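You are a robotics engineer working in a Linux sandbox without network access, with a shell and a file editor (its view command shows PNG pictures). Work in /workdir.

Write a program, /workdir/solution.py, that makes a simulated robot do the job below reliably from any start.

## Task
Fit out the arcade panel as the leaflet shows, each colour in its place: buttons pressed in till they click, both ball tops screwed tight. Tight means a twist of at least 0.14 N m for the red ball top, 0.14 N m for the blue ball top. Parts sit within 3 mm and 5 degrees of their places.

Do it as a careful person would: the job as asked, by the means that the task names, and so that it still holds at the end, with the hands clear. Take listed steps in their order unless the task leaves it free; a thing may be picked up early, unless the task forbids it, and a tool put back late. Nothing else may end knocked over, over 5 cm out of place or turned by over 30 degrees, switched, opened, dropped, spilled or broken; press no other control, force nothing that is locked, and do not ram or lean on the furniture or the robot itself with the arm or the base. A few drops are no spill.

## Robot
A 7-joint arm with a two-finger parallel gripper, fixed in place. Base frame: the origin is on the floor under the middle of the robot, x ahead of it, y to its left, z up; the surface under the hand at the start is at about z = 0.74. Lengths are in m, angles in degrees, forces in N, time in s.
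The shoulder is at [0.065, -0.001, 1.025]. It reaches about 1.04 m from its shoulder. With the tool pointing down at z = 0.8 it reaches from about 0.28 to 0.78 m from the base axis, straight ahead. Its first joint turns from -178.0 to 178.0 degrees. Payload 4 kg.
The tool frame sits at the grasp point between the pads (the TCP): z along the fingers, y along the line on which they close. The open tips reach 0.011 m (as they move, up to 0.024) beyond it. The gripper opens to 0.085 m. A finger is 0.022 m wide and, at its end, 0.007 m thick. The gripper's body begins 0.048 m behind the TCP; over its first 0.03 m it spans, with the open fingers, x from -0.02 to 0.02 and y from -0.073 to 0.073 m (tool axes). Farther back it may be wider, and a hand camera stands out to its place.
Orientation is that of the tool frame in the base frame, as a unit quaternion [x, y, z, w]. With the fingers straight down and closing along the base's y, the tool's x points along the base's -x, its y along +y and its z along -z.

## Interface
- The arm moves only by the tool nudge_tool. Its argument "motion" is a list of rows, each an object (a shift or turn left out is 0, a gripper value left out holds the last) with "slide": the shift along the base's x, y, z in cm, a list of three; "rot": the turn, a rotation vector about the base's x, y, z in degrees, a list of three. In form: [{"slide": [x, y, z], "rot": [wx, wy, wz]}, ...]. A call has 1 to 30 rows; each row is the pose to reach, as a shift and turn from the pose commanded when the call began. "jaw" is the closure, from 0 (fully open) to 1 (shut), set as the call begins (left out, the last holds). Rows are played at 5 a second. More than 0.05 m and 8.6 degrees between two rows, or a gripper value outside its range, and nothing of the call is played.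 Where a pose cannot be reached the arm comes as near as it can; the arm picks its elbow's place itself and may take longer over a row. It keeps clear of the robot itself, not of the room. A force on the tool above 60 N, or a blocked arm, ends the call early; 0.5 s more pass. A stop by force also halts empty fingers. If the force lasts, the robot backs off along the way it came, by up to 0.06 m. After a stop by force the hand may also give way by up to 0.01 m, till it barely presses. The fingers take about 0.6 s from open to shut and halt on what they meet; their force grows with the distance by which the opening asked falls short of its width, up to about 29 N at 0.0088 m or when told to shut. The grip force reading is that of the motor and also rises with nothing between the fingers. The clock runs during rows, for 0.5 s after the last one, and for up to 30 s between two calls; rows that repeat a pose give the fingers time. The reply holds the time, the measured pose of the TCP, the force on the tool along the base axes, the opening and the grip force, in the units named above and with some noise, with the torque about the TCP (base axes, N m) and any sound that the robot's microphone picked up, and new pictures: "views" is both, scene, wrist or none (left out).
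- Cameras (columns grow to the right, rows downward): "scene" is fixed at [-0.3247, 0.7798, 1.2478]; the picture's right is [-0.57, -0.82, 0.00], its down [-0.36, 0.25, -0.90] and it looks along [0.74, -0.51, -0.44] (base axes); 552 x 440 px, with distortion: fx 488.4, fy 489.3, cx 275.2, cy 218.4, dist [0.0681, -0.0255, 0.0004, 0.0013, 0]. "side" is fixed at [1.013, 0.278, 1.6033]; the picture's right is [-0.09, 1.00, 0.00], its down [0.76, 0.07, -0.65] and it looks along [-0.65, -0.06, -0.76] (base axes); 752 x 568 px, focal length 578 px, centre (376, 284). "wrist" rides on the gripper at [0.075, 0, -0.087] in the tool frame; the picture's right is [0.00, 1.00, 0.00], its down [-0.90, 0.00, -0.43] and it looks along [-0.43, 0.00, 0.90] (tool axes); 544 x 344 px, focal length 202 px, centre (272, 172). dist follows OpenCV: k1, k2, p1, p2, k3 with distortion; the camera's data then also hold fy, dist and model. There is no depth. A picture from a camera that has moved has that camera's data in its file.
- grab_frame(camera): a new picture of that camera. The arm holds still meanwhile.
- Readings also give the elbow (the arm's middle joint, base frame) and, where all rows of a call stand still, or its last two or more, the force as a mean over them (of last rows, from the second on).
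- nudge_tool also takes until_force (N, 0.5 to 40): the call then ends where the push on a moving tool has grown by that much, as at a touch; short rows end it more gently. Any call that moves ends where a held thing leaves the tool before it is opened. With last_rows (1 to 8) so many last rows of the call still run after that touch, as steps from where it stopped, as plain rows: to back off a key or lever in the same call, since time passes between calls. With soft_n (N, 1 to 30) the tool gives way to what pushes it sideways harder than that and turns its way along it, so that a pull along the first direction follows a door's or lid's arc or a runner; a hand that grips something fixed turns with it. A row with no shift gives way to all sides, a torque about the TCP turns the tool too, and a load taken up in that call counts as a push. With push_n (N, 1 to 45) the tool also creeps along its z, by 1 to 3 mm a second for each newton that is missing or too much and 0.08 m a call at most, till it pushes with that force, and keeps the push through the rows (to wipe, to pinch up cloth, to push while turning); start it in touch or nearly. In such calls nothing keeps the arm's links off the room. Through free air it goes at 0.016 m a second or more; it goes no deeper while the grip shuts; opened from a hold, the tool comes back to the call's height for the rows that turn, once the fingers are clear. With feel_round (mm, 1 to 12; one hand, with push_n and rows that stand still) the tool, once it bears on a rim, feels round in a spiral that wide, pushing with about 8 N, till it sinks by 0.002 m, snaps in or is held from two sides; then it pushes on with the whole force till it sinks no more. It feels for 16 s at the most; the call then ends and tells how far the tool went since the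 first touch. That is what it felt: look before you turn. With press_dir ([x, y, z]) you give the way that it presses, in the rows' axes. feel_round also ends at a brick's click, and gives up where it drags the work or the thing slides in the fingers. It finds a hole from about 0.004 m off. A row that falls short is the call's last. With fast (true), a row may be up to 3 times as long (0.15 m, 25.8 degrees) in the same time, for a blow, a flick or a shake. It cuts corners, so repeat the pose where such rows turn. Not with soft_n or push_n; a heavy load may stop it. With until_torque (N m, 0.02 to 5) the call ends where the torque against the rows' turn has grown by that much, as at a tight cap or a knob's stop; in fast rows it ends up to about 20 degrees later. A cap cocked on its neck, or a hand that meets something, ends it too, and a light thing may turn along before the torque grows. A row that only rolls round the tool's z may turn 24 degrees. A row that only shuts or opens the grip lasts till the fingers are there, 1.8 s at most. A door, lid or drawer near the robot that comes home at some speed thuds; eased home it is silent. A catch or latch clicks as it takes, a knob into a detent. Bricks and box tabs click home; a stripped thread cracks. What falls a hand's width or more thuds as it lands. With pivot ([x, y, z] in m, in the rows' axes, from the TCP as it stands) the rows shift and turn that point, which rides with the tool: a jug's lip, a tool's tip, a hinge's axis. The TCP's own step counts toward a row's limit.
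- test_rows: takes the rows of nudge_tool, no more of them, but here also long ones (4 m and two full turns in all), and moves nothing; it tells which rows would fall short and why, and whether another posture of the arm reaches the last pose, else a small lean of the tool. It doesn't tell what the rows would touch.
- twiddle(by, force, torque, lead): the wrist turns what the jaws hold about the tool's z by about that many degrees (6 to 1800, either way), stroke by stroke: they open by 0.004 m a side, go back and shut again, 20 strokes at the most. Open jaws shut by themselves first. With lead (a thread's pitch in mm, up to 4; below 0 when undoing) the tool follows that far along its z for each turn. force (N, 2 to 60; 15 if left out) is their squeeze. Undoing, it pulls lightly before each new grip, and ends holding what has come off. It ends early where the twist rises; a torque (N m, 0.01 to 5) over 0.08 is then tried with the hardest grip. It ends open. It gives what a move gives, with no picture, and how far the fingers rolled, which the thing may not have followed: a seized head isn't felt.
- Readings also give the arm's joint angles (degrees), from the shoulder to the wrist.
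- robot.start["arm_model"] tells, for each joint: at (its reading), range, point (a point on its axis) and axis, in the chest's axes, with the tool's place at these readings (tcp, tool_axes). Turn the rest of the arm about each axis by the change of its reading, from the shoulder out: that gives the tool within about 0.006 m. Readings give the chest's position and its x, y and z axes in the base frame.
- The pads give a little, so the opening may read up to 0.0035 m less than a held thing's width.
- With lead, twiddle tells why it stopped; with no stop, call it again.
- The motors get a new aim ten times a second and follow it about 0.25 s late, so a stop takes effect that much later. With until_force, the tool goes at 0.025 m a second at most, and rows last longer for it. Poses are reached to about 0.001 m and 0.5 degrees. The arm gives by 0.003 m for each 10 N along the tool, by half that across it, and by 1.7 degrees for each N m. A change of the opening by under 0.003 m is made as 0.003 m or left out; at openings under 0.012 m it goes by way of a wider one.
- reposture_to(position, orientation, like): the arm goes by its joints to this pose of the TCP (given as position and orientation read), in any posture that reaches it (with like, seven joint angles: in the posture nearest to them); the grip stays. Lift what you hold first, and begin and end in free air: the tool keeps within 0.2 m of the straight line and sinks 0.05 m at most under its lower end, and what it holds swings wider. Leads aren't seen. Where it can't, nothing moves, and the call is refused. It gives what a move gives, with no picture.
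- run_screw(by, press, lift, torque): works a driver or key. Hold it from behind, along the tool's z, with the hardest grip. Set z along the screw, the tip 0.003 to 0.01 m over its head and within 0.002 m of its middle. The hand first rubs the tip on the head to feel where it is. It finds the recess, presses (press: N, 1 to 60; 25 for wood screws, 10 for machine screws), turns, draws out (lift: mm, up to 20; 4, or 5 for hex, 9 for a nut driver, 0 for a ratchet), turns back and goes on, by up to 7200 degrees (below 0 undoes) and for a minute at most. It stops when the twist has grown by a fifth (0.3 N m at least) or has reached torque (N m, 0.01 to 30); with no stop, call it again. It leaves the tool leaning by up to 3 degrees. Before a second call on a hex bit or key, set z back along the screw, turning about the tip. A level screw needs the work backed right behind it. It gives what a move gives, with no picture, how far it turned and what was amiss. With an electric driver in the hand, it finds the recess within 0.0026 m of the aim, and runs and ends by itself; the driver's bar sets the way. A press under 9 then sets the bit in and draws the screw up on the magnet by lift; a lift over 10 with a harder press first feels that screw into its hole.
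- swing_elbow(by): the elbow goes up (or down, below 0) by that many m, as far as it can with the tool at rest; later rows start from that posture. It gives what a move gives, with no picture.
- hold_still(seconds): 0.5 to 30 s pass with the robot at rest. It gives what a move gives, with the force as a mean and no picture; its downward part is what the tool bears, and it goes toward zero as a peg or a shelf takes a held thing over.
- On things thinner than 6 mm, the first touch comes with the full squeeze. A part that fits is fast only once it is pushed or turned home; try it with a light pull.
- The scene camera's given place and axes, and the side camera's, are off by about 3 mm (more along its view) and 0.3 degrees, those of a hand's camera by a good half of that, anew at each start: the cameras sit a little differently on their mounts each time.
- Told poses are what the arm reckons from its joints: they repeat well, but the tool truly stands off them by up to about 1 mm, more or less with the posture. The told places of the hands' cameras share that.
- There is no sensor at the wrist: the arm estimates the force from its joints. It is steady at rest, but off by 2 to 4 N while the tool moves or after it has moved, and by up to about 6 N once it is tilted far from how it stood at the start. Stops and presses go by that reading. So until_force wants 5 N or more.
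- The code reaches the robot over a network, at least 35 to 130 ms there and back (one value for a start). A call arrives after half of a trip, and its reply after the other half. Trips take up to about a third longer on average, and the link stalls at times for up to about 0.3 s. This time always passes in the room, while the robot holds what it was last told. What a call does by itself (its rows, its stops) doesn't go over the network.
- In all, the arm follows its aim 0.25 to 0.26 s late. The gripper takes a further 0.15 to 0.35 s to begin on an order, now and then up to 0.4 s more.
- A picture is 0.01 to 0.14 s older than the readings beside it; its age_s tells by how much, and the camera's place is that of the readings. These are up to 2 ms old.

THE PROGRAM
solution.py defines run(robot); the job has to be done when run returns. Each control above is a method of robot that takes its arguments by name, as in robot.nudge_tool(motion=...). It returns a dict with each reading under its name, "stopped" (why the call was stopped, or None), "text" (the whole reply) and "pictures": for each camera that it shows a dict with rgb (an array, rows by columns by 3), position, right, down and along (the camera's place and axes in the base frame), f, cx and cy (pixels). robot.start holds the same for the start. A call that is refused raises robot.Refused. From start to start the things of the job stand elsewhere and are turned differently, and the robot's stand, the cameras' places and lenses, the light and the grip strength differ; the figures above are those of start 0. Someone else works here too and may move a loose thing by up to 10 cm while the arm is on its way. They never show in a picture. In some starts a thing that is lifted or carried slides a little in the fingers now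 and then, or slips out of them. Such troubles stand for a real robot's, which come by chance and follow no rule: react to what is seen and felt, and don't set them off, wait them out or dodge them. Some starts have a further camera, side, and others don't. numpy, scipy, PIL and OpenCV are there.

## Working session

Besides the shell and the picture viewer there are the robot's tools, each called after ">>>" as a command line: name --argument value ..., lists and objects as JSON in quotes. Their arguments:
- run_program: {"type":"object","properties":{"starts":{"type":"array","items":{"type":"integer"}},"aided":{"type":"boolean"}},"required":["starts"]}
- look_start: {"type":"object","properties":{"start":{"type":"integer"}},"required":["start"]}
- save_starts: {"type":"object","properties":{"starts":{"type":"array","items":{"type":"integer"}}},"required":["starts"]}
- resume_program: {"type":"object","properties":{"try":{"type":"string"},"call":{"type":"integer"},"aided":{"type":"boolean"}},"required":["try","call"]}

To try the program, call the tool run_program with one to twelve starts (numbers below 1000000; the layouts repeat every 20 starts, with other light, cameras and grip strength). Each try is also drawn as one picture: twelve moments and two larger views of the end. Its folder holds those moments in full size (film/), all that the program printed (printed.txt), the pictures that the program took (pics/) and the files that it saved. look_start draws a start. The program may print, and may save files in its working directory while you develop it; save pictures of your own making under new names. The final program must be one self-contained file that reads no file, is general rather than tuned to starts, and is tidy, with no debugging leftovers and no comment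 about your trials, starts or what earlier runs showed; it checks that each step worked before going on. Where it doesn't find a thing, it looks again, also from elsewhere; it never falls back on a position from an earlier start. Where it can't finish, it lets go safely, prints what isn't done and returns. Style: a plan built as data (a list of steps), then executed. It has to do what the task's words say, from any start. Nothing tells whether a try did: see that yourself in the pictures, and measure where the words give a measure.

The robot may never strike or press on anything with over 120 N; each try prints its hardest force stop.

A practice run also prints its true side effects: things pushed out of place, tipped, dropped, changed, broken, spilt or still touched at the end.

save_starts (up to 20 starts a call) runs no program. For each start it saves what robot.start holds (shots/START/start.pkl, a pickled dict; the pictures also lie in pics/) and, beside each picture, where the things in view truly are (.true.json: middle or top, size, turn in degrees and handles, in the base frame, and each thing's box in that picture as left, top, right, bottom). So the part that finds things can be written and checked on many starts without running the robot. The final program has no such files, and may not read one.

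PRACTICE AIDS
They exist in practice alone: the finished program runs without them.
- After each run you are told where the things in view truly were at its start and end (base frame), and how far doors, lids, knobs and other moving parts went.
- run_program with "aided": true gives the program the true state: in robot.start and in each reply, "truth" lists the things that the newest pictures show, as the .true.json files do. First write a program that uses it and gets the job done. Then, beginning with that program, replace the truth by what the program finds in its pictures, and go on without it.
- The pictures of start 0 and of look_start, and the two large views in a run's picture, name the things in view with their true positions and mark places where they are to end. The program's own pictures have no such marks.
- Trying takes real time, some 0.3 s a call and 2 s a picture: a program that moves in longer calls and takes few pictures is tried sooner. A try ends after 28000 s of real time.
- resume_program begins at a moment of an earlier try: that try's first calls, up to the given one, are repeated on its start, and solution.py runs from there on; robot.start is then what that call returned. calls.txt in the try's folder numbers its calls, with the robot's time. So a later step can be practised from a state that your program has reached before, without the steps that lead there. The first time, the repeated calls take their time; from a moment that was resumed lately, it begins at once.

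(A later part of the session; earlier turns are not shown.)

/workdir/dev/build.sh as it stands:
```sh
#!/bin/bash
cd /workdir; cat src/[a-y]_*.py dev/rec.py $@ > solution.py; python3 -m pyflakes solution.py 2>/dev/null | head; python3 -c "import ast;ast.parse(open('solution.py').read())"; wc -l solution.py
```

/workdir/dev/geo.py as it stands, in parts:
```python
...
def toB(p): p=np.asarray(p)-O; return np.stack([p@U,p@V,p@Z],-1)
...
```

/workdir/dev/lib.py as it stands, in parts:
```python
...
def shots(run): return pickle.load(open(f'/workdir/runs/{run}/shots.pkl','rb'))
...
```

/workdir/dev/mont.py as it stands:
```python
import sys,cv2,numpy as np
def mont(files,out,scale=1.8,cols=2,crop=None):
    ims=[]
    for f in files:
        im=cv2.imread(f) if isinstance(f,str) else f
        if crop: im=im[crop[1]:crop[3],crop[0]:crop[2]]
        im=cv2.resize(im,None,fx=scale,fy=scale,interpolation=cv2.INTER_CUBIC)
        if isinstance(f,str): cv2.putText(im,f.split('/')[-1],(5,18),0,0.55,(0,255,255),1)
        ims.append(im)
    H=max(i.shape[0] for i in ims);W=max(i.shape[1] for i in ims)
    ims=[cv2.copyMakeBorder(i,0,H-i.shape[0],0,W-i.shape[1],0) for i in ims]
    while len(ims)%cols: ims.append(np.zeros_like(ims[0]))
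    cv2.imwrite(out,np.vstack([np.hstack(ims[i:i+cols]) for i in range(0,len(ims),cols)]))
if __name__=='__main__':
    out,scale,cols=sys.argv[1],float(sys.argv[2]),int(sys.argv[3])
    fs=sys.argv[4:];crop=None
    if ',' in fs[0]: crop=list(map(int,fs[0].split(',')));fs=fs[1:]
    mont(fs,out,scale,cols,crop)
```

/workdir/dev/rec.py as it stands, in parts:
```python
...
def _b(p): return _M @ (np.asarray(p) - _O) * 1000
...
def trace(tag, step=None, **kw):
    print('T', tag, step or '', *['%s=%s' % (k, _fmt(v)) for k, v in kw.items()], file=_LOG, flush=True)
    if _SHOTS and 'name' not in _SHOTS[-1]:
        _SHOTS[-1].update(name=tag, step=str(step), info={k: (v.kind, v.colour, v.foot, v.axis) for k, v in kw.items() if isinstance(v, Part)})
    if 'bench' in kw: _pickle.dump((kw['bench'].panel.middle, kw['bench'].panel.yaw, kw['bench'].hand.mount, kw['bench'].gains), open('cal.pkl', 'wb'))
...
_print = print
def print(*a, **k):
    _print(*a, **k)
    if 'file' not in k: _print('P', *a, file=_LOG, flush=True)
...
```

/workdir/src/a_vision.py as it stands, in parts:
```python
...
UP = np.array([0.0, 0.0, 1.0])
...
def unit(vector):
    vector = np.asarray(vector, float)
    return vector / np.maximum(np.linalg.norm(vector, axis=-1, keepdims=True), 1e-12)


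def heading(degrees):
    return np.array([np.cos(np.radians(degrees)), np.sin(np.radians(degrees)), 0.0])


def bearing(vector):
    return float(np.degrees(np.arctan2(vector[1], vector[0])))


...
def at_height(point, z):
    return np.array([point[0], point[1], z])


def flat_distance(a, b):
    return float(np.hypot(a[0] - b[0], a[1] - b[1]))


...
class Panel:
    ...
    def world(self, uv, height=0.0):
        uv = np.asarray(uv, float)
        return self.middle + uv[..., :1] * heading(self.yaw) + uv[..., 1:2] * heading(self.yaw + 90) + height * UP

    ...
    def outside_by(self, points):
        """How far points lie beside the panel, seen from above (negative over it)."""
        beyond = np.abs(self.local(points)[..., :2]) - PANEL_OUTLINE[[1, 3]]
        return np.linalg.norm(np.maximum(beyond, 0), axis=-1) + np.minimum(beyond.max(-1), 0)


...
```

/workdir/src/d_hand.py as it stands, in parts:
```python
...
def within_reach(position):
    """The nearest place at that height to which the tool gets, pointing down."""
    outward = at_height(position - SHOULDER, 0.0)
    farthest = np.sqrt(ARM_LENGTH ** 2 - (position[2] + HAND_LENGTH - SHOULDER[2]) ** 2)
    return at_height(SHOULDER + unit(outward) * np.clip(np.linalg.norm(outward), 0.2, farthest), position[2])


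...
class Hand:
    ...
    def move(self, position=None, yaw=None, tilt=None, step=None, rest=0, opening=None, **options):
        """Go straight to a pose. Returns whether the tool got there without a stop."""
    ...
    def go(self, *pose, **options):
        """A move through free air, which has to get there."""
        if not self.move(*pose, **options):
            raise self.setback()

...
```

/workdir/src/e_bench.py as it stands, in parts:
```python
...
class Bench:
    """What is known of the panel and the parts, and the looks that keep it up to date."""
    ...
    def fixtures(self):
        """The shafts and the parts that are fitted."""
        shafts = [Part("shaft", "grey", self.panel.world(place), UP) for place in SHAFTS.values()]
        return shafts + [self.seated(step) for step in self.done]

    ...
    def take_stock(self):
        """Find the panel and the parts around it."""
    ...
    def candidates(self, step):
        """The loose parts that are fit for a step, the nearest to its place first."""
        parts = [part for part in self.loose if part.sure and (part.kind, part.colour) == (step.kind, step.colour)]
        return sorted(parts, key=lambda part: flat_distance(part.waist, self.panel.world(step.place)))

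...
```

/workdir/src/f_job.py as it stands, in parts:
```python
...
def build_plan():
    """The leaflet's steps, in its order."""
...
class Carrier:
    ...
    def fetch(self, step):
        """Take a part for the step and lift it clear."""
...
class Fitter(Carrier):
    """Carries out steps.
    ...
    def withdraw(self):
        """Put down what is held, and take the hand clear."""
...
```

```bash
cd /workdir; p=runs/021_start5123/pics; python3 dev/mont.py pics/m.png 0.85 3 $p/329_wrist.png $p/332_wrist.png $p/336_wrist.png $p/339_wrist.png $p/342_wrist.png $p/348_wrist.png $p/351_wrist.png $p/354_wrist.png $p/357_wrist.png
cd dev; cat > t29.py <<'EOF'
from lib import *
import json
from PIL import Image
def load(run,n):
    p=json.load(open(f'/workdir/runs/{run}/pics/{n:03d}_wrist.json')); p['rgb']=np.array(Image.open(f'/workdir/runs/{run}/pics/{n:03d}_wrist.png').convert('RGB'))
    cam=np.array([[0,1,0],[-0.9,0,-0.43],[-0.43,0,0.9]]); cam=cam/np.linalg.norm(cam,axis=1,keepdims=True)
    R=Rotation.align_vectors(np.array([p['right'],p['down'],p['along']]),cam)[0]
    return p,np.array(p['position'])-R.apply([0.075,0,-0.087]),R
if __name__=='__main__':
  for n in (320,322,329,332,336,339,342,348,351,354,357,364,369,373,376,379,382):
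    p,t,R=load('021_start5123',n); print(n,toB(t),'yaw %.0f'%(bearing(R.apply([0,1,0]))-90),'fingers',R.apply(UP))
EOF
python3 t29.py; cat geo.py | head -20
```

```text
320 [-0.3   0.14  0.83] yaw -75 fingers [ 0.  0. -1.]
322 [-0.3   0.14  0.79] yaw -75 fingers [ 0.  0. -1.]
329 [-0.09  0.16  1.03] yaw -132 fingers [ 0.  0. -1.]
332 [-0.09  0.27  0.92] yaw -264 fingers [-0. -0. -1.]
336 [-0.13  0.26  0.92] yaw -129 fingers [ 0.01  0.   -1.  ]
339 [-0.18  0.26  0.92] yaw 6 fingers [ 0.  0. -1.]
342 [-0.16  0.28  0.92] yaw -212 fingers [ 0.  0. -1.]
348 [-0.12  0.26  1.03] yaw -131 fingers [ 0.  0. -1.]
351 [-0.07  0.25  0.92] yaw -265 fingers [-0.  0. -1.]
354 [-0.12  0.24  0.92] yaw -130 fingers [ 0.  0. -1.]
357 [-0.17  0.24  0.92] yaw 5 fingers [ 0.  0. -1.]
364 [-0.16  0.28  0.92] yaw -212 fingers [-0. -0. -1.]
369 [-0.12  0.26  1.03] yaw -130 fingers [ 0.01 -0.   -1.  ]
373 [-0.07  0.25  0.92] yaw -265 fingers [-0.01  0.   -1.  ]
376 [-0.12  0.24  0.92] yaw -130 fingers [ 0.   -0.01 -1.  ]
379 [-0.17  0.24  0.92] yaw 5 fingers [ 0.    0.01 -1.  ]
382 [-0.16  0.28  0.92] yaw -211 fingers [-0. -0. -1.]
import numpy as np, cv2, pickle
from scipy.spatial.transform import Rotation as Rot
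O = np.array([0.338, 0.253, 0.0]); U = np.array([1, -1, 0]) / 2 ** .5; V = np.array([1, 1, 0]) / 2 ** .5; Z = np.array([0, 0, 1.0])
def B(u, v, z): return O + U * u + V * v + Z * z
def toB(p): p=np.asarray(p)-O; return np.stack([p@U,p@V,p@Z],-1)
def proj(pic,P):
    M=np.array([pic['right'],pic['down'],pic['along']]); q=(np.asarray(P)-pic['position'])@M.T
    x=q[...,0]/q[...,2]; y=q[...,1]/q[...,2]
    if pic.get('dist') is not None:
        k1,k2,p1,p2,k3=pic['dist']; r=x*x+y*y; s=1+k1*r+k2*r*r+k3*r**3
        x,y=x*s+2*p1*x*y+p2*(r+2*x*x), y*s+p1*(r+2*y*y)+2*p2*x*y
    return np.stack([pic['cx']+pic['f']*x,pic['cy']+pic.get('fy',pic['f'])*y],-1)
def ortho(pic,u0,u1,v0,v1,z,res):
    us=np.arange(u0,u1,res); vs=np.arange(v1,v0,-res)
    P=O+us[None,:,None]*U+vs[:,None,None]*V+z*Z
    q=(proj(pic,P)-0.5).astype(np.float32)
    return cv2.remap(pic['rgb'],q[...,0],q[...,1],cv2.INTER_CUBIC)
def ray(pic,px):
    d=(px[0]-pic['cx'])/pic['f']*pic['right']+(px[1]-pic['cy'])/pic['f']*pic['down']+pic['along']
    return d/np.linalg.norm(d)
```

View /workdir/pics/m.png

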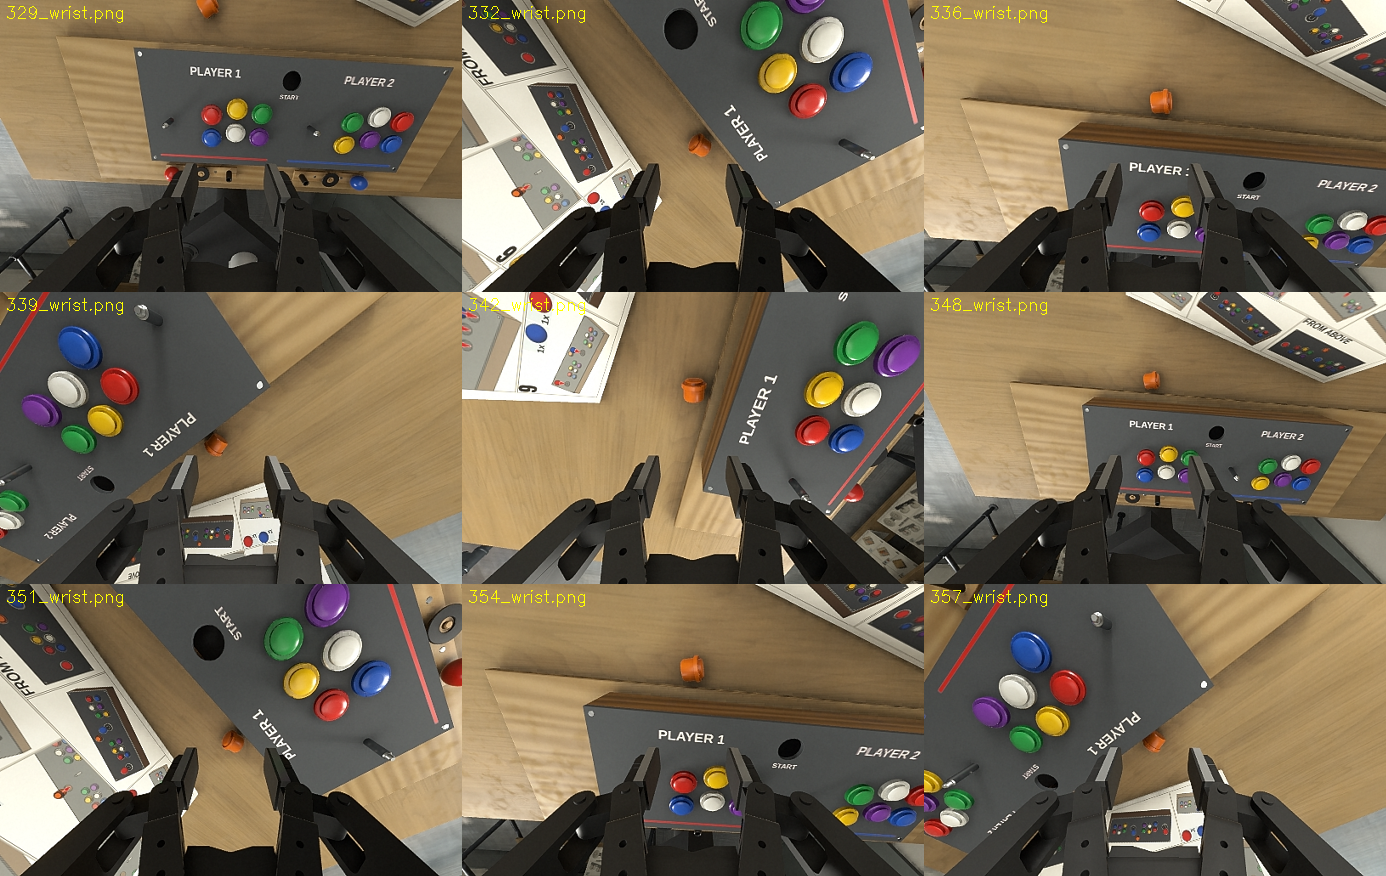

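```bash
cd /workdir/dev; ls ../runs/021_start4618/pics | grep png | tr '\n' ' ' | sed 's/_wrist.png//g' | cut -c1-200; echo; cat > t30.py <<'EOF'
from t29 import *
import os
run='021_start4618'
ns=sorted(int(f[:3]) for f in os.listdir(f'/workdir/runs/{run}/pics') if f.endswith('wrist.png'))
sel=[n for n in ns if 75<n<125]
for n in sel:
    p,t,R=load(run,n); print(n,(toB(t)*1000-[0,0,757]).round(),'yaw %.0f'%(bearing(R.apply([0,1,0]))-90))
mont([f'/workdir/runs/{run}/pics/{n:03d}_wrist.png' for n in sel[2:8]],'/workdir/pics/m.png',0.7,3)
EOF
python3 t30.py
```

```text
000_scene.png 000_side.png 000 001 005 014 017 019 021 024 026 029 032 035 038 044 051 067 071 073 079 092 095 098 105 108 113 118 127 131 133 139 145 160 163 165 171 182 185 188 193 204 208 210 215 2

79 [-84. 170. 161.] yaw -180
92 [-371.   99.  161.] yaw -135
95 [-371.  140.   70.] yaw -135
98 [-371.  140.   35.] yaw -135
105 [-355.  112.  271.] yaw -106
108 [-341.  134.   75.] yaw -241
113 [-385.  169.   77.] yaw -106
118 [-379.  113.   75.] yaw 29
```

View /workdir/pics/m.png

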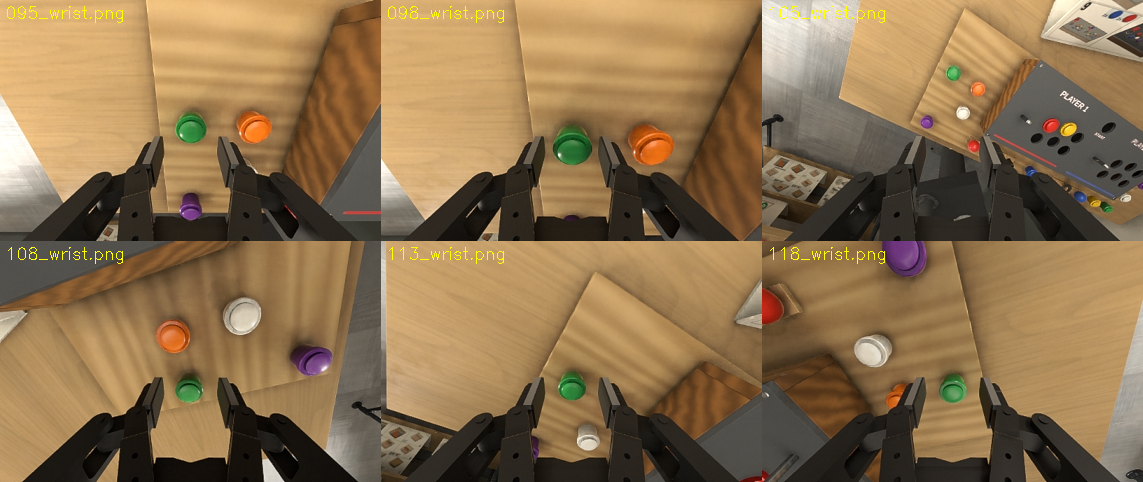

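```bash
cd /workdir; cat > dev/x7.py <<'EOF'

# experiment: how far does a button travel when it is let go during a carry?
def _run(robot):
    import os
    rng = np.random.default_rng(int.from_bytes(os.urandom(4), 'little'))
    bench = Bench(robot); fitter = Fitter(bench); hand = bench.hand
    bench.take_stock(); trace("stock", None, bench=bench)
    plan = build_plan()[:12]
    out = open('drops.txt', 'w')
    def truth():
        found = []
        for cam in ('scene', 'wrist'):
            found += robot.r.grab_frame(camera=cam).get('truth') or []
        return found
    first = int(rng.integers(4))
    for k, index in enumerate(rng.permutation(12)):
        step = plan[index]
        stride, lower = ((0.045, 0), (0.012, 0), (0.012, 0.033), (0.045, 0.033))[(first + k) % 4]
        try:
            fitter.missing_at = None
            if not bench.candidates(step): continue
            fitter.fetch(step)
            before = truth()
            z = bench.panel.top + 0.091 - lower
            hand.go(at_height(hand.position, bench.travel_height))
            goal = at_height(bench.panel.world(step.place), z)
            start = at_height(hand.position, z)
            way = unit(goal - start)
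            for _ in range(50):
                at = start + rng.uniform(0.15, 1.0) * (goal - start)
                if all(min(flat_distance(at + s * way, p.waist) for s in np.linspace(-0.05, 0.15, 20)) > 0.05 for p in bench.fixtures()): break
            else: lower = 0; at[2] = bench.panel.top + 0.091
            lead = stride * 5 * 0.35
            hand.go(at_height(at - lead * way, bench.travel_height)); hand.go(at - lead * way)
            hand.move(at + stride * 2 * way, step=stride, opening=0.045, rest=1)
            hand.go(at_height(hand.position, bench.panel.top + 0.25), rest=20)
            hand.move(within_reach(hand.position + 0.04 * heading(hand.yaw)), rest=2)
            fitter.held = None
            after = truth()
            new = [t for t in after if step.colour in t['name'] and 'button' in t['name'] and not any(np.linalg.norm(np.subtract(t['middle'], b['middle'])) < 0.003 for b in before if b['name'] == t['name'])]
            line = f"{stride} {lower} at {_b(at)[:2]} over {'panel' if bench.panel.outside_by(at) < 0 else 'board'} "
            if new:
                t = min(new, key=lambda t: flat_distance(t['middle'], at))
                line += f"end {_b(t['middle'])} dist {flat_distance(t['middle'], at) * 1000:.0f} size {t.get('size')}"
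            else: line += 'gone'
            _print(line, file=out, flush=True)
        except (Setback, Impasse) as e:
            _print('skip', e, file=out, flush=True)
            hand.move(opening=0.05); fitter.held = None
    fitter.withdraw()
EOF
dev/build.sh dev/x7.py
```

```text
1666 solution.py
```

>>> run_program --starts '[54,55,56,57,58,59]' --aided true

```text
start 54: the program crashed; ended at 67 s after 42 calls; force stops 0; side effects: none; picture: runs/024_start54/film.png
truly, at the start (base frame, m): shaft sleeve middle [0.275, 0.316, 0.778], turned 45.0 degrees; dust disc middle [0.228, 0.362, 0.774], turned 45.0 degrees; shaft sleeve middle [0.401, 0.19, 0.778], turned 45.0 degrees; dust disc middle [0.447, 0.143, 0.774], turned 45.0 degrees; red arcade button middle [0.65, 0.141, 0.771], turned 45.0 degrees; yellow arcade button middle [0.551, 0.042, 0.771], turned 45.0 degrees; green arcade button middle [0.601, -0.008, 0.771], turned 45.0 degrees; blue arcade button middle [0.338, 0.253, 0.771], turned 45.0 degrees; white arcade button middle [0.65, 0.042, 0.771], turned 45.0 degrees; purple arcade button middle [0.078, 0.516, 0.771], turned 45.0 degrees; green arcade button middle [0.177, 0.615, 0.771], turned 45.0 degrees; white arcade button middle [0.177, 0.516, 0.771], turned 45.0 degrees; red arcade button middle [0.127, 0.565, 0.771], turned 45.0 degrees; yellow arcade button middle [0.127, 0.466, 0.771], turned 45.0 degrees; purple arcade button middle [0.7, 0.091, 0.771], turned 45.0 degrees; blue arcade button middle [0.601, 0.091, 0.771], turned 45.0 degrees
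truly, at the end (base frame, m): shaft sleeve middle [0.275, 0.316, 0.778], turned 45.0 degrees; dust disc middle [0.228, 0.362, 0.774], turned 45.0 degrees; shaft sleeve middle [0.401, 0.19, 0.778], turned 45.0 degrees; dust disc middle [0.447, 0.143, 0.774], turned 45.0 degrees; red arcade button middle [0.65, 0.141, 0.771], turned 45.0 degrees; yellow arcade button middle [0.551, 0.042, 0.771], turned 45.0 degrees; green arcade button middle [0.601, -0.008, 0.771], turned 45.0 degrees; blue arcade button middle [0.338, 0.253, 0.771], turned 45.0 degrees; white arcade button middle [0.65, 0.042, 0.771], turned 45.0 degrees; purple arcade button middle [0.078, 0.516, 0.771], turned 45.0 degrees; green arcade button middle [0.177, 0.615, 0.771], turned 45.0 degrees; white arcade button middle [0.262, 0.468, 0.841], turned 44.0 degrees; red arcade button middle [0.127, 0.565, 0.771], turned 45.0 degrees; yellow arcade button middle [0.127, 0.466, 0.771], turned 45.0 degrees; purple arcade button middle [0.7, 0.091, 0.771], turned 45.0 degrees; blue arcade button middle [0.601, 0.091, 0.771], turned 45.0 degrees
wall 81 cpu 15
Traceback (most recent call last):
  File "solution.py", line 1613, in run
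    try: _run(_Rec(robot))
         ~~~~^^^^^^^^^^^^^
  File "solution.py", line 1656, in _run
    new = [t for t in after if step.colour in t['name'] and 'button' in t['name'] and not any(np.linalg.norm(np.subtract(t['middle'], b['middle'])) < 0.003 for b in before if b['name'] == t['name'])]
                                                                                          ~~~^^^^^^^^^^^^^^^^^^^^^^^^^^^^^^^^^^^^^^^^^^^^^^^^^^^^^^^^^^^^^^^^^^^^^^^^^^^^^^^^^^^^^^^^^^^^^^^^^^^^^^^^^
  File "solution.py", line 1656, in <genexpr>
    new = [t for t in after if step.colour in t['name'] and 'button' in t['name'] and not any(np.linalg.norm(np.subtract(t['middle'], b['middle'])) < 0.003 for b in before if b['name'] == t['name'])]
                                                                                                                         ~^^^^^^^^^^
KeyError: 'middle'

start 55: the program crashed; ended at 67 s after 42 calls; force stops 0; side effects: none; picture: runs/024_start55/film.png
truly, at the start (base frame, m): shaft sleeve middle [0.275, 0.316, 0.778], turned 45.0 degrees; dust disc middle [0.228, 0.362, 0.774], turned 45.0 degrees; shaft sleeve middle [0.401, 0.19, 0.778], turned 45.0 degrees; dust disc middle [0.447, 0.143, 0.774], turned 45.0 degrees; red arcade button middle [0.65, 0.141, 0.771], turned 45.0 degrees; yellow arcade button middle [0.551, 0.042, 0.771], turned 45.0 degrees; green arcade button middle [0.601, -0.008, 0.771], turned 45.0 degrees; blue arcade button middle [0.338, 0.253, 0.771], turned 45.0 degrees; white arcade button middle [0.65, 0.042, 0.771], turned 45.0 degrees; purple arcade button middle [0.078, 0.516, 0.771], turned 45.0 degrees; green arcade button middle [0.177, 0.615, 0.771], turned 45.0 degrees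; white arcade button middle [0.177, 0.516, 0.771], turned 45.0 degrees; red arcade button middle [0.127, 0.565, 0.771], turned 45.0 degrees; yellow arcade button middle [0.127, 0.466, 0.771], turned 45.0 degrees; purple arcade button middle [0.7, 0.091, 0.771], turned 45.0 degrees; blue arcade button middle [0.601, 0.091, 0.771], turned 45.0 degrees
truly, at the end (base frame, m): shaft sleeve middle [0.275, 0.316, 0.778], turned 45.0 degrees; dust disc middle [0.228, 0.362, 0.774], turned 45.0 degrees; shaft sleeve middle [0.401, 0.19, 0.778], turned 45.0 degrees; dust disc middle [0.447, 0.143, 0.774], turned 45.0 degrees; red arcade button middle [0.65, 0.141, 0.771], turned 45.0 degrees; yellow arcade button middle [0.551, 0.042, 0.771], turned 45.0 degrees; green arcade button middle [0.601, -0.008, 0.771], turned 45.0 degrees; blue arcade button middle [0.338, 0.253, 0.771], turned 45.0 degrees; white arcade button middle [0.65, 0.042, 0.771], turned 45.0 degrees; purple arcade button middle [0.078, 0.516, 0.771], turned 45.0 degrees; green arcade button middle [0.177, 0.615, 0.771], turned 45.0 degrees; white arcade button middle [0.177, 0.516, 0.771], turned 45.0 degrees; red arcade button middle [0.127, 0.565, 0.771], turned 45.0 degrees; yellow arcade button middle [0.127, 0.466, 0.771], turned 45.0 degrees; purple arcade button middle [0.7, 0.091, 0.771], turned 45.0 degrees; blue arcade button middle [0.588, 0.132, 0.771], turned 45.0 degrees
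wall 87 cpu 15
Traceback (most recent call last):
  File "solution.py", line 1613, in run
    try: _run(_Rec(robot))
         ~~~~^^^^^^^^^^^^^
  File "solution.py", line 1656, in _run
    new = [t for t in after if step.colour in t['name'] and 'button' in t['name'] and not any(np.linalg.norm(np.subtract(t['middle'], b['middle'])) < 0.003 for b in before if b['name'] == t['name'])]
                                                                                          ~~~^^^^^^^^^^^^^^^^^^^^^^^^^^^^^^^^^^^^^^^^^^^^^^^^^^^^^^^^^^^^^^^^^^^^^^^^^^^^^^^^^^^^^^^^^^^^^^^^^^^^^^^^^
  File "solution.py", line 1656, in <genexpr>
    new = [t for t in after if step.colour in t['name'] and 'button' in t['name'] and not any(np.linalg.norm(np.subtract(t['middle'], b['middle'])) < 0.003 for b in before if b['name'] == t['name'])]
                                                                                                                         ~^^^^^^^^^^
KeyError: 'middle'

start 56: the program crashed; ended at 72 s after 42 calls; force stops 0; side effects: none; picture: runs/024_start56/film.png
truly, at the start (base frame, m): shaft sleeve middle [0.275, 0.316, 0.778], turned 45.0 degrees; dust disc middle [0.228, 0.362, 0.774], turned 45.0 degrees; shaft sleeve middle [0.401, 0.19, 0.778], turned 45.0 degrees; dust disc middle [0.447, 0.143, 0.774], turned 45.0 degrees; red arcade button middle [0.65, 0.141, 0.771], turned 45.0 degrees; yellow arcade button middle [0.551, 0.042, 0.771], turned 45.0 degrees; green arcade button middle [0.601, -0.008, 0.771], turned 45.0 degrees; blue arcade button middle [0.338, 0.253, 0.771], turned 45.0 degrees; white arcade button middle [0.65, 0.042, 0.771], turned 45.0 degrees; purple arcade button middle [0.078, 0.516, 0.771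], turned 45.0 degrees; green arcade button middle [0.177, 0.615, 0.771], turned 45.0 degrees; white arcade button middle [0.177, 0.516, 0.771], turned 45.0 degrees; red arcade button middle [0.127, 0.565, 0.771], turned 45.0 degrees; yellow arcade button middle [0.127, 0.466, 0.771], turned 45.0 degrees; purple arcade button middle [0.7, 0.091, 0.771], turned 45.0 degrees; blue arcade button middle [0.601, 0.091, 0.771], turned 45.0 degrees
truly, at the end (base frame, m): shaft sleeve middle [0.275, 0.316, 0.778], turned 45.0 degrees; dust disc middle [0.228, 0.362, 0.774], turned 45.0 degrees; shaft sleeve middle [0.401, 0.19, 0.778], turned 45.0 degrees; dust disc middle [0.447, 0.143, 0.774], turned 45.0 degrees; red arcade button middle [0.65, 0.141, 0.771], turned 45.0 degrees; yellow arcade button middle [0.551, 0.042, 0.771], turned 45.0 degrees; green arcade button middle [0.601, -0.008, 0.771], turned 45.0 degrees; blue arcade button middle [0.335, 0.268, 0.771], turned 45.0 degrees; white arcade button middle [0.65, 0.042, 0.771], turned 45.0 degrees; purple arcade button middle [0.078, 0.516, 0.771], turned 45.0 degrees; green arcade button middle [0.177, 0.615, 0.771], turned 45.0 degrees; white arcade button middle [0.177, 0.516, 0.771], turned 45.0 degrees; red arcade button middle [0.127, 0.565, 0.771], turned 45.0 degrees; yellow arcade button middle [0.127, 0.466, 0.771], turned 45.0 degrees; purple arcade button middle [0.7, 0.091, 0.771], turned 45.0 degrees; blue arcade button middle [0.601, 0.091, 0.771], turned 45.0 degrees
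wall 94 cpu 14
Traceback (most recent call last):
  File "solution.py", line 1613, in run
    try: _run(_Rec(robot))
         ~~~~^^^^^^^^^^^^^
  File "solution.py", line 1656, in _run
    new = [t for t in after if step.colour in t['name'] and 'button' in t['name'] and not any(np.linalg.norm(np.subtract(t['middle'], b['middle'])) < 0.003 for b in before if b['name'] == t['name'])]
                                                                                          ~~~^^^^^^^^^^^^^^^^^^^^^^^^^^^^^^^^^^^^^^^^^^^^^^^^^^^^^^^^^^^^^^^^^^^^^^^^^^^^^^^^^^^^^^^^^^^^^^^^^^^^^^^^^
  File "solution.py", line 1656, in <genexpr>
    new = [t for t in after if step.colour in t['name'] and 'button' in t['name'] and not any(np.linalg.norm(np.subtract(t['middle'], b['middle'])) < 0.003 for b in before if b['name'] == t['name'])]
                                                                                                                         ~^^^^^^^^^^
KeyError: 'middle'

start 57: the program crashed; ended at 79 s after 49 calls; force stops 0; side effects: none; picture: runs/024_start57/film.png
truly, at the start (base frame, m): shaft sleeve middle [0.275, 0.316, 0.778], turned 45.0 degrees; dust disc middle [0.228, 0.362, 0.774], turned 45.0 degrees; shaft sleeve middle [0.401, 0.19, 0.778], turned 45.0 degrees; dust disc middle [0.447, 0.143, 0.774], turned 45.0 degrees; red arcade button middle [0.65, 0.141, 0.771], turned 45.0 degrees; yellow arcade button middle [0.551, 0.042, 0.771], turned 45.0 degrees; green arcade button middle [0.601, -0.008, 0.771], turned 45.0 degrees; blue arcade button middle [0.338, 0.253, 0.771], turned 45.0 degrees; white arcade button middle [0.65, 0.042, 0.771], turned 45.0 degrees; purple arcade button middle [0.078, 0.516, 0.771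], turned 45.0 degrees; green arcade button middle [0.177, 0.615, 0.771], turned 45.0 degrees; white arcade button middle [0.177, 0.516, 0.771], turned 45.0 degrees; red arcade button middle [0.127, 0.565, 0.771], turned 45.0 degrees; yellow arcade button middle [0.127, 0.466, 0.771], turned 45.0 degrees; purple arcade button middle [0.7, 0.091, 0.771], turned 45.0 degrees; blue arcade button middle [0.601, 0.091, 0.771], turned 45.0 degrees
truly, at the end (base frame, m): shaft sleeve middle [0.275, 0.316, 0.778], turned 45.0 degrees; dust disc middle [0.228, 0.362, 0.774], turned 45.0 degrees; shaft sleeve middle [0.401, 0.19, 0.778], turned 45.0 degrees; dust disc middle [0.447, 0.143, 0.774], turned 45.0 degrees; red arcade button middle [0.655, 0.14, 0.771], turned 44.0 degrees; yellow arcade button middle [0.551, 0.042, 0.771], turned 45.0 degrees; green arcade button middle [0.613, 0.164, 0.773], turned -70.0 degrees; blue arcade button middle [0.338, 0.253, 0.771], turned 45.0 degrees; white arcade button middle [0.65, 0.042, 0.771], turned 45.0 degrees; purple arcade button middle [0.078, 0.516, 0.771], turned 45.0 degrees; green arcade button middle [0.177, 0.615, 0.771], turned 45.0 degrees; white arcade button middle [0.177, 0.516, 0.771], turned 45.0 degrees; red arcade button middle [0.127, 0.565, 0.771], turned 45.0 degrees; yellow arcade button middle [0.127, 0.466, 0.771], turned 45.0 degrees; purple arcade button middle [0.716, 0.143, 0.771], turned 38.0 degrees; blue arcade button middle [0.605, 0.082, 0.771], turned 48.0 degrees
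wall 111 cpu 17
Traceback (most recent call last):
  File "solution.py", line 1613, in run
    try: _run(_Rec(robot))
         ~~~~^^^^^^^^^^^^^
  File "solution.py", line 1656, in _run
    new = [t for t in after if step.colour in t['name'] and 'button' in t['name'] and not any(np.linalg.norm(np.subtract(t['middle'], b['middle'])) < 0.003 for b in before if b['name'] == t['name'])]
                                                                                          ~~~^^^^^^^^^^^^^^^^^^^^^^^^^^^^^^^^^^^^^^^^^^^^^^^^^^^^^^^^^^^^^^^^^^^^^^^^^^^^^^^^^^^^^^^^^^^^^^^^^^^^^^^^^
  File "solution.py", line 1656, in <genexpr>
    new = [t for t in after if step.colour in t['name'] and 'button' in t['name'] and not any(np.linalg.norm(np.subtract(t['middle'], b['middle'])) < 0.003 for b in before if b['name'] == t['name'])]
                                                                                                                         ~^^^^^^^^^^
KeyError: 'middle'

start 58: the program crashed; ended at 72 s after 42 calls; force stops 0; side effects: none; picture: runs/024_start58/film.png
truly, at the start (base frame, m): shaft sleeve middle [0.275, 0.316, 0.778], turned 45.0 degrees; dust disc middle [0.228, 0.362, 0.774], turned 45.0 degrees; shaft sleeve middle [0.401, 0.19, 0.778], turned 45.0 degrees; dust disc middle [0.447, 0.143, 0.774], turned 45.0 degrees; red arcade button middle [0.65, 0.141, 0.771], turned 45.0 degrees; yellow arcade button middle [0.551, 0.042, 0.771], turned 45.0 degrees; green arcade button middle [0.601, -0.007, 0.771], turned 45.0 degrees; blue arcade button middle [0.338, 0.253, 0.771], turned 45.0 degrees; white arcade button middle [0.65, 0.042, 0.771], turned 45.0 degrees; purple arcade button middle [0.077, 0.516, 0.771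], turned 45.0 degrees; green arcade button middle [0.176, 0.615, 0.771], turned 45.0 degrees; white arcade button middle [0.176, 0.516, 0.771], turned 45.0 degrees; red arcade button middle [0.127, 0.565, 0.771], turned 45.0 degrees; yellow arcade button middle [0.127, 0.466, 0.771], turned 45.0 degrees; purple arcade button middle [0.7, 0.092, 0.771], turned 45.0 degrees; blue arcade button middle [0.601, 0.092, 0.771], turned 45.0 degrees
truly, at the end (base frame, m): shaft sleeve middle [0.275, 0.316, 0.778], turned 45.0 degrees; dust disc middle [0.228, 0.362, 0.774], turned 45.0 degrees; shaft sleeve middle [0.401, 0.19, 0.778], turned 45.0 degrees; dust disc middle [0.447, 0.143, 0.774], turned 45.0 degrees; red arcade button middle [0.65, 0.141, 0.771], turned 45.0 degrees; yellow arcade button middle [0.549, 0.034, 0.771], turned 45.0 degrees; green arcade button middle [0.601, -0.007, 0.771], turned 45.0 degrees; blue arcade button middle [0.338, 0.253, 0.771], turned 45.0 degrees; white arcade button middle [0.65, 0.042, 0.771], turned 45.0 degrees; purple arcade button middle [0.077, 0.516, 0.771], turned 45.0 degrees; green arcade button middle [0.176, 0.615, 0.771], turned 45.0 degrees; white arcade button middle [0.176, 0.516, 0.771], turned 45.0 degrees; red arcade button middle [0.127, 0.565, 0.771], turned 45.0 degrees; yellow arcade button middle [0.127, 0.466, 0.771], turned 45.0 degrees; purple arcade button middle [0.7, 0.092, 0.771], turned 45.0 degrees; blue arcade button middle [0.521, 0.13, 0.773], turned -87.0 degrees
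wall 85 cpu 14
Traceback (most recent call last):
  File "solution.py", line 1613, in run
    try: _run(_Rec(robot))
         ~~~~^^^^^^^^^^^^^
  File "solution.py", line 1656, in _run
    new = [t for t in after if step.colour in t['name'] and 'button' in t['name'] and not any(np.linalg.norm(np.subtract(t['middle'], b['middle'])) < 0.003 for b in before if b['name'] == t['name'])]
                                                                                          ~~~^^^^^^^^^^^^^^^^^^^^^^^^^^^^^^^^^^^^^^^^^^^^^^^^^^^^^^^^^^^^^^^^^^^^^^^^^^^^^^^^^^^^^^^^^^^^^^^^^^^^^^^^^
  File "solution.py", line 1656, in <genexpr>
    new = [t for t in after if step.colour in t['name'] and 'button' in t['name'] and not any(np.linalg.norm(np.subtract(t['middle'], b['middle'])) < 0.003 for b in before if b['name'] == t['name'])]
                                                                                                                         ~^^^^^^^^^^
KeyError: 'middle'

start 59: the program crashed; ended at 69 s after 42 calls; force stops 0; side effects: none; picture: runs/024_start59/film.png
truly, at the start (base frame, m): shaft sleeve middle [0.275, 0.316, 0.778], turned 45.0 degrees; dust disc middle [0.228, 0.362, 0.774], turned 45.0 degrees; shaft sleeve middle [0.401, 0.19, 0.778], turned 45.0 degrees; dust disc middle [0.447, 0.143, 0.774], turned 45.0 degrees; red arcade button middle [0.65, 0.141, 0.771], turned 45.0 degrees; yellow arcade button middle [0.551, 0.042, 0.771], turned 45.0 degrees; green arcade button middle [0.601, -0.008, 0.771], turned 45.0 degrees; blue arcade button middle [0.338, 0.253, 0.771], turned 45.0 degrees; white arcade button middle [0.65, 0.042, 0.771], turned 45.0 degrees; purple arcade button middle [0.078, 0.516, 0.771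], turned 45.0 degrees; green arcade button middle [0.177, 0.615, 0.771], turned 45.0 degrees; white arcade button middle [0.177, 0.516, 0.771], turned 45.0 degrees; red arcade button middle [0.127, 0.565, 0.771], turned 45.0 degrees; yellow arcade button middle [0.127, 0.466, 0.771], turned 45.0 degrees; purple arcade button middle [0.7, 0.091, 0.771], turned 45.0 degrees; blue arcade button middle [0.601, 0.091, 0.771], turned 45.0 degrees
truly, at the end (base frame, m): shaft sleeve middle [0.275, 0.316, 0.778], turned 45.0 degrees; dust disc middle [0.228, 0.362, 0.774], turned 45.0 degrees; shaft sleeve middle [0.401, 0.19, 0.778], turned 45.0 degrees; dust disc middle [0.447, 0.143, 0.774], turned 45.0 degrees; red arcade button middle [0.65, 0.141, 0.771], turned 45.0 degrees; yellow arcade button middle [0.551, 0.042, 0.771], turned 45.0 degrees; green arcade button middle [0.601, -0.008, 0.771], turned 45.0 degrees; blue arcade button middle [0.338, 0.253, 0.771], turned 45.0 degrees; white arcade button middle [0.65, 0.042, 0.771], turned 45.0 degrees; purple arcade button middle [0.078, 0.516, 0.771], turned 45.0 degrees; green arcade button middle [0.177, 0.615, 0.771], turned 45.0 degrees; white arcade button middle [0.177, 0.516, 0.771], turned 45.0 degrees; red arcade button middle [0.127, 0.565, 0.771], turned 45.0 degrees; yellow arcade button middle [0.127, 0.466, 0.771], turned 45.0 degrees; purple arcade button middle [0.613, 0.16, 0.773], turned 108.0 degrees; blue arcade button middle [0.601, 0.091, 0.771], turned 45.0 degrees
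wall 89 cpu 14
Traceback (most recent call last):
  File "solution.py", line 1613, in run
    try: _run(_Rec(robot))
         ~~~~^^^^^^^^^^^^^
  File "solution.py", line 1656, in _run
    new = [t for t in after if step.colour in t['name'] and 'button' in t['name'] and not any(np.linalg.norm(np.subtract(t['middle'], b['middle'])) < 0.003 for b in before if b['name'] == t['name'])]
                                                                                          ~~~^^^^^^^^^^^^^^^^^^^^^^^^^^^^^^^^^^^^^^^^^^^^^^^^^^^^^^^^^^^^^^^^^^^^^^^^^^^^^^^^^^^^^^^^^^^^^^^^^^^^^^^^^
  File "solution.py", line 1656, in <genexpr>
    new = [t for t in after if step.colour in t['name'] and 'button' in t['name'] and not any(np.linalg.norm(np.subtract(t['middle'], b['middle'])) < 0.003 for b in before if b['name'] == t['name'])]
                                                                                                                         ~^^^^^^^^^^
KeyError: 'middle'
```

```bash
cd /workdir; f=$(ls shots/0/pics/*scene*.true.json shots/0/*.true.json 2>/dev/null | head -1); echo $f; head -c 420 $f; echo; python3 - <<'EOF'
import pickle
s=pickle.load(open('/workdir/runs/024_start54/shots.pkl','rb'))
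print([x['truth'][:1] for x in s if x['truth']][:1])
EOF
```

```text
shots/0/pics/000_scene.true.json
{"time_s": 0.0, "things": [{"name": "shaft sleeve", "centre": [0.275, 0.316, 0.778], "size": [0.014, 0.014, 0.029], "yaw": 45.0, "tilt": 0, "foot_top_z": [0.763, 0.792], "box": [295, 263, 303, 281]}, {"name": "dust disc", "centre": [0.228, 0.362, 0.774], "size": [0.04, 0.04, 0.002], "yaw": 45.0, "tilt": 0, "foot_top_z": [0.773, 0.775], "box": [282, 287, 306, 302]}, {"name": "shaft sleeve", "centre": [0.401, 0.19, 0.7
[[{'name': 'shaft sleeve', 'centre': [0.275, 0.316, 0.778], 'size': [0.014, 0.014, 0.029], 'yaw': 45.0, 'tilt': 0, 'foot_top_z': [0.763, 0.792]}]]
```

```bash
cd /workdir; sed -i "s/\['middle'\]/['centre']/g; s/size {t.get('size')}/tilt {t.get('tilt')}/" dev/x7.py; grep -c centre dev/x7.py; dev/build.sh dev/x7.py
```

```text
3
1666 solution.py
```

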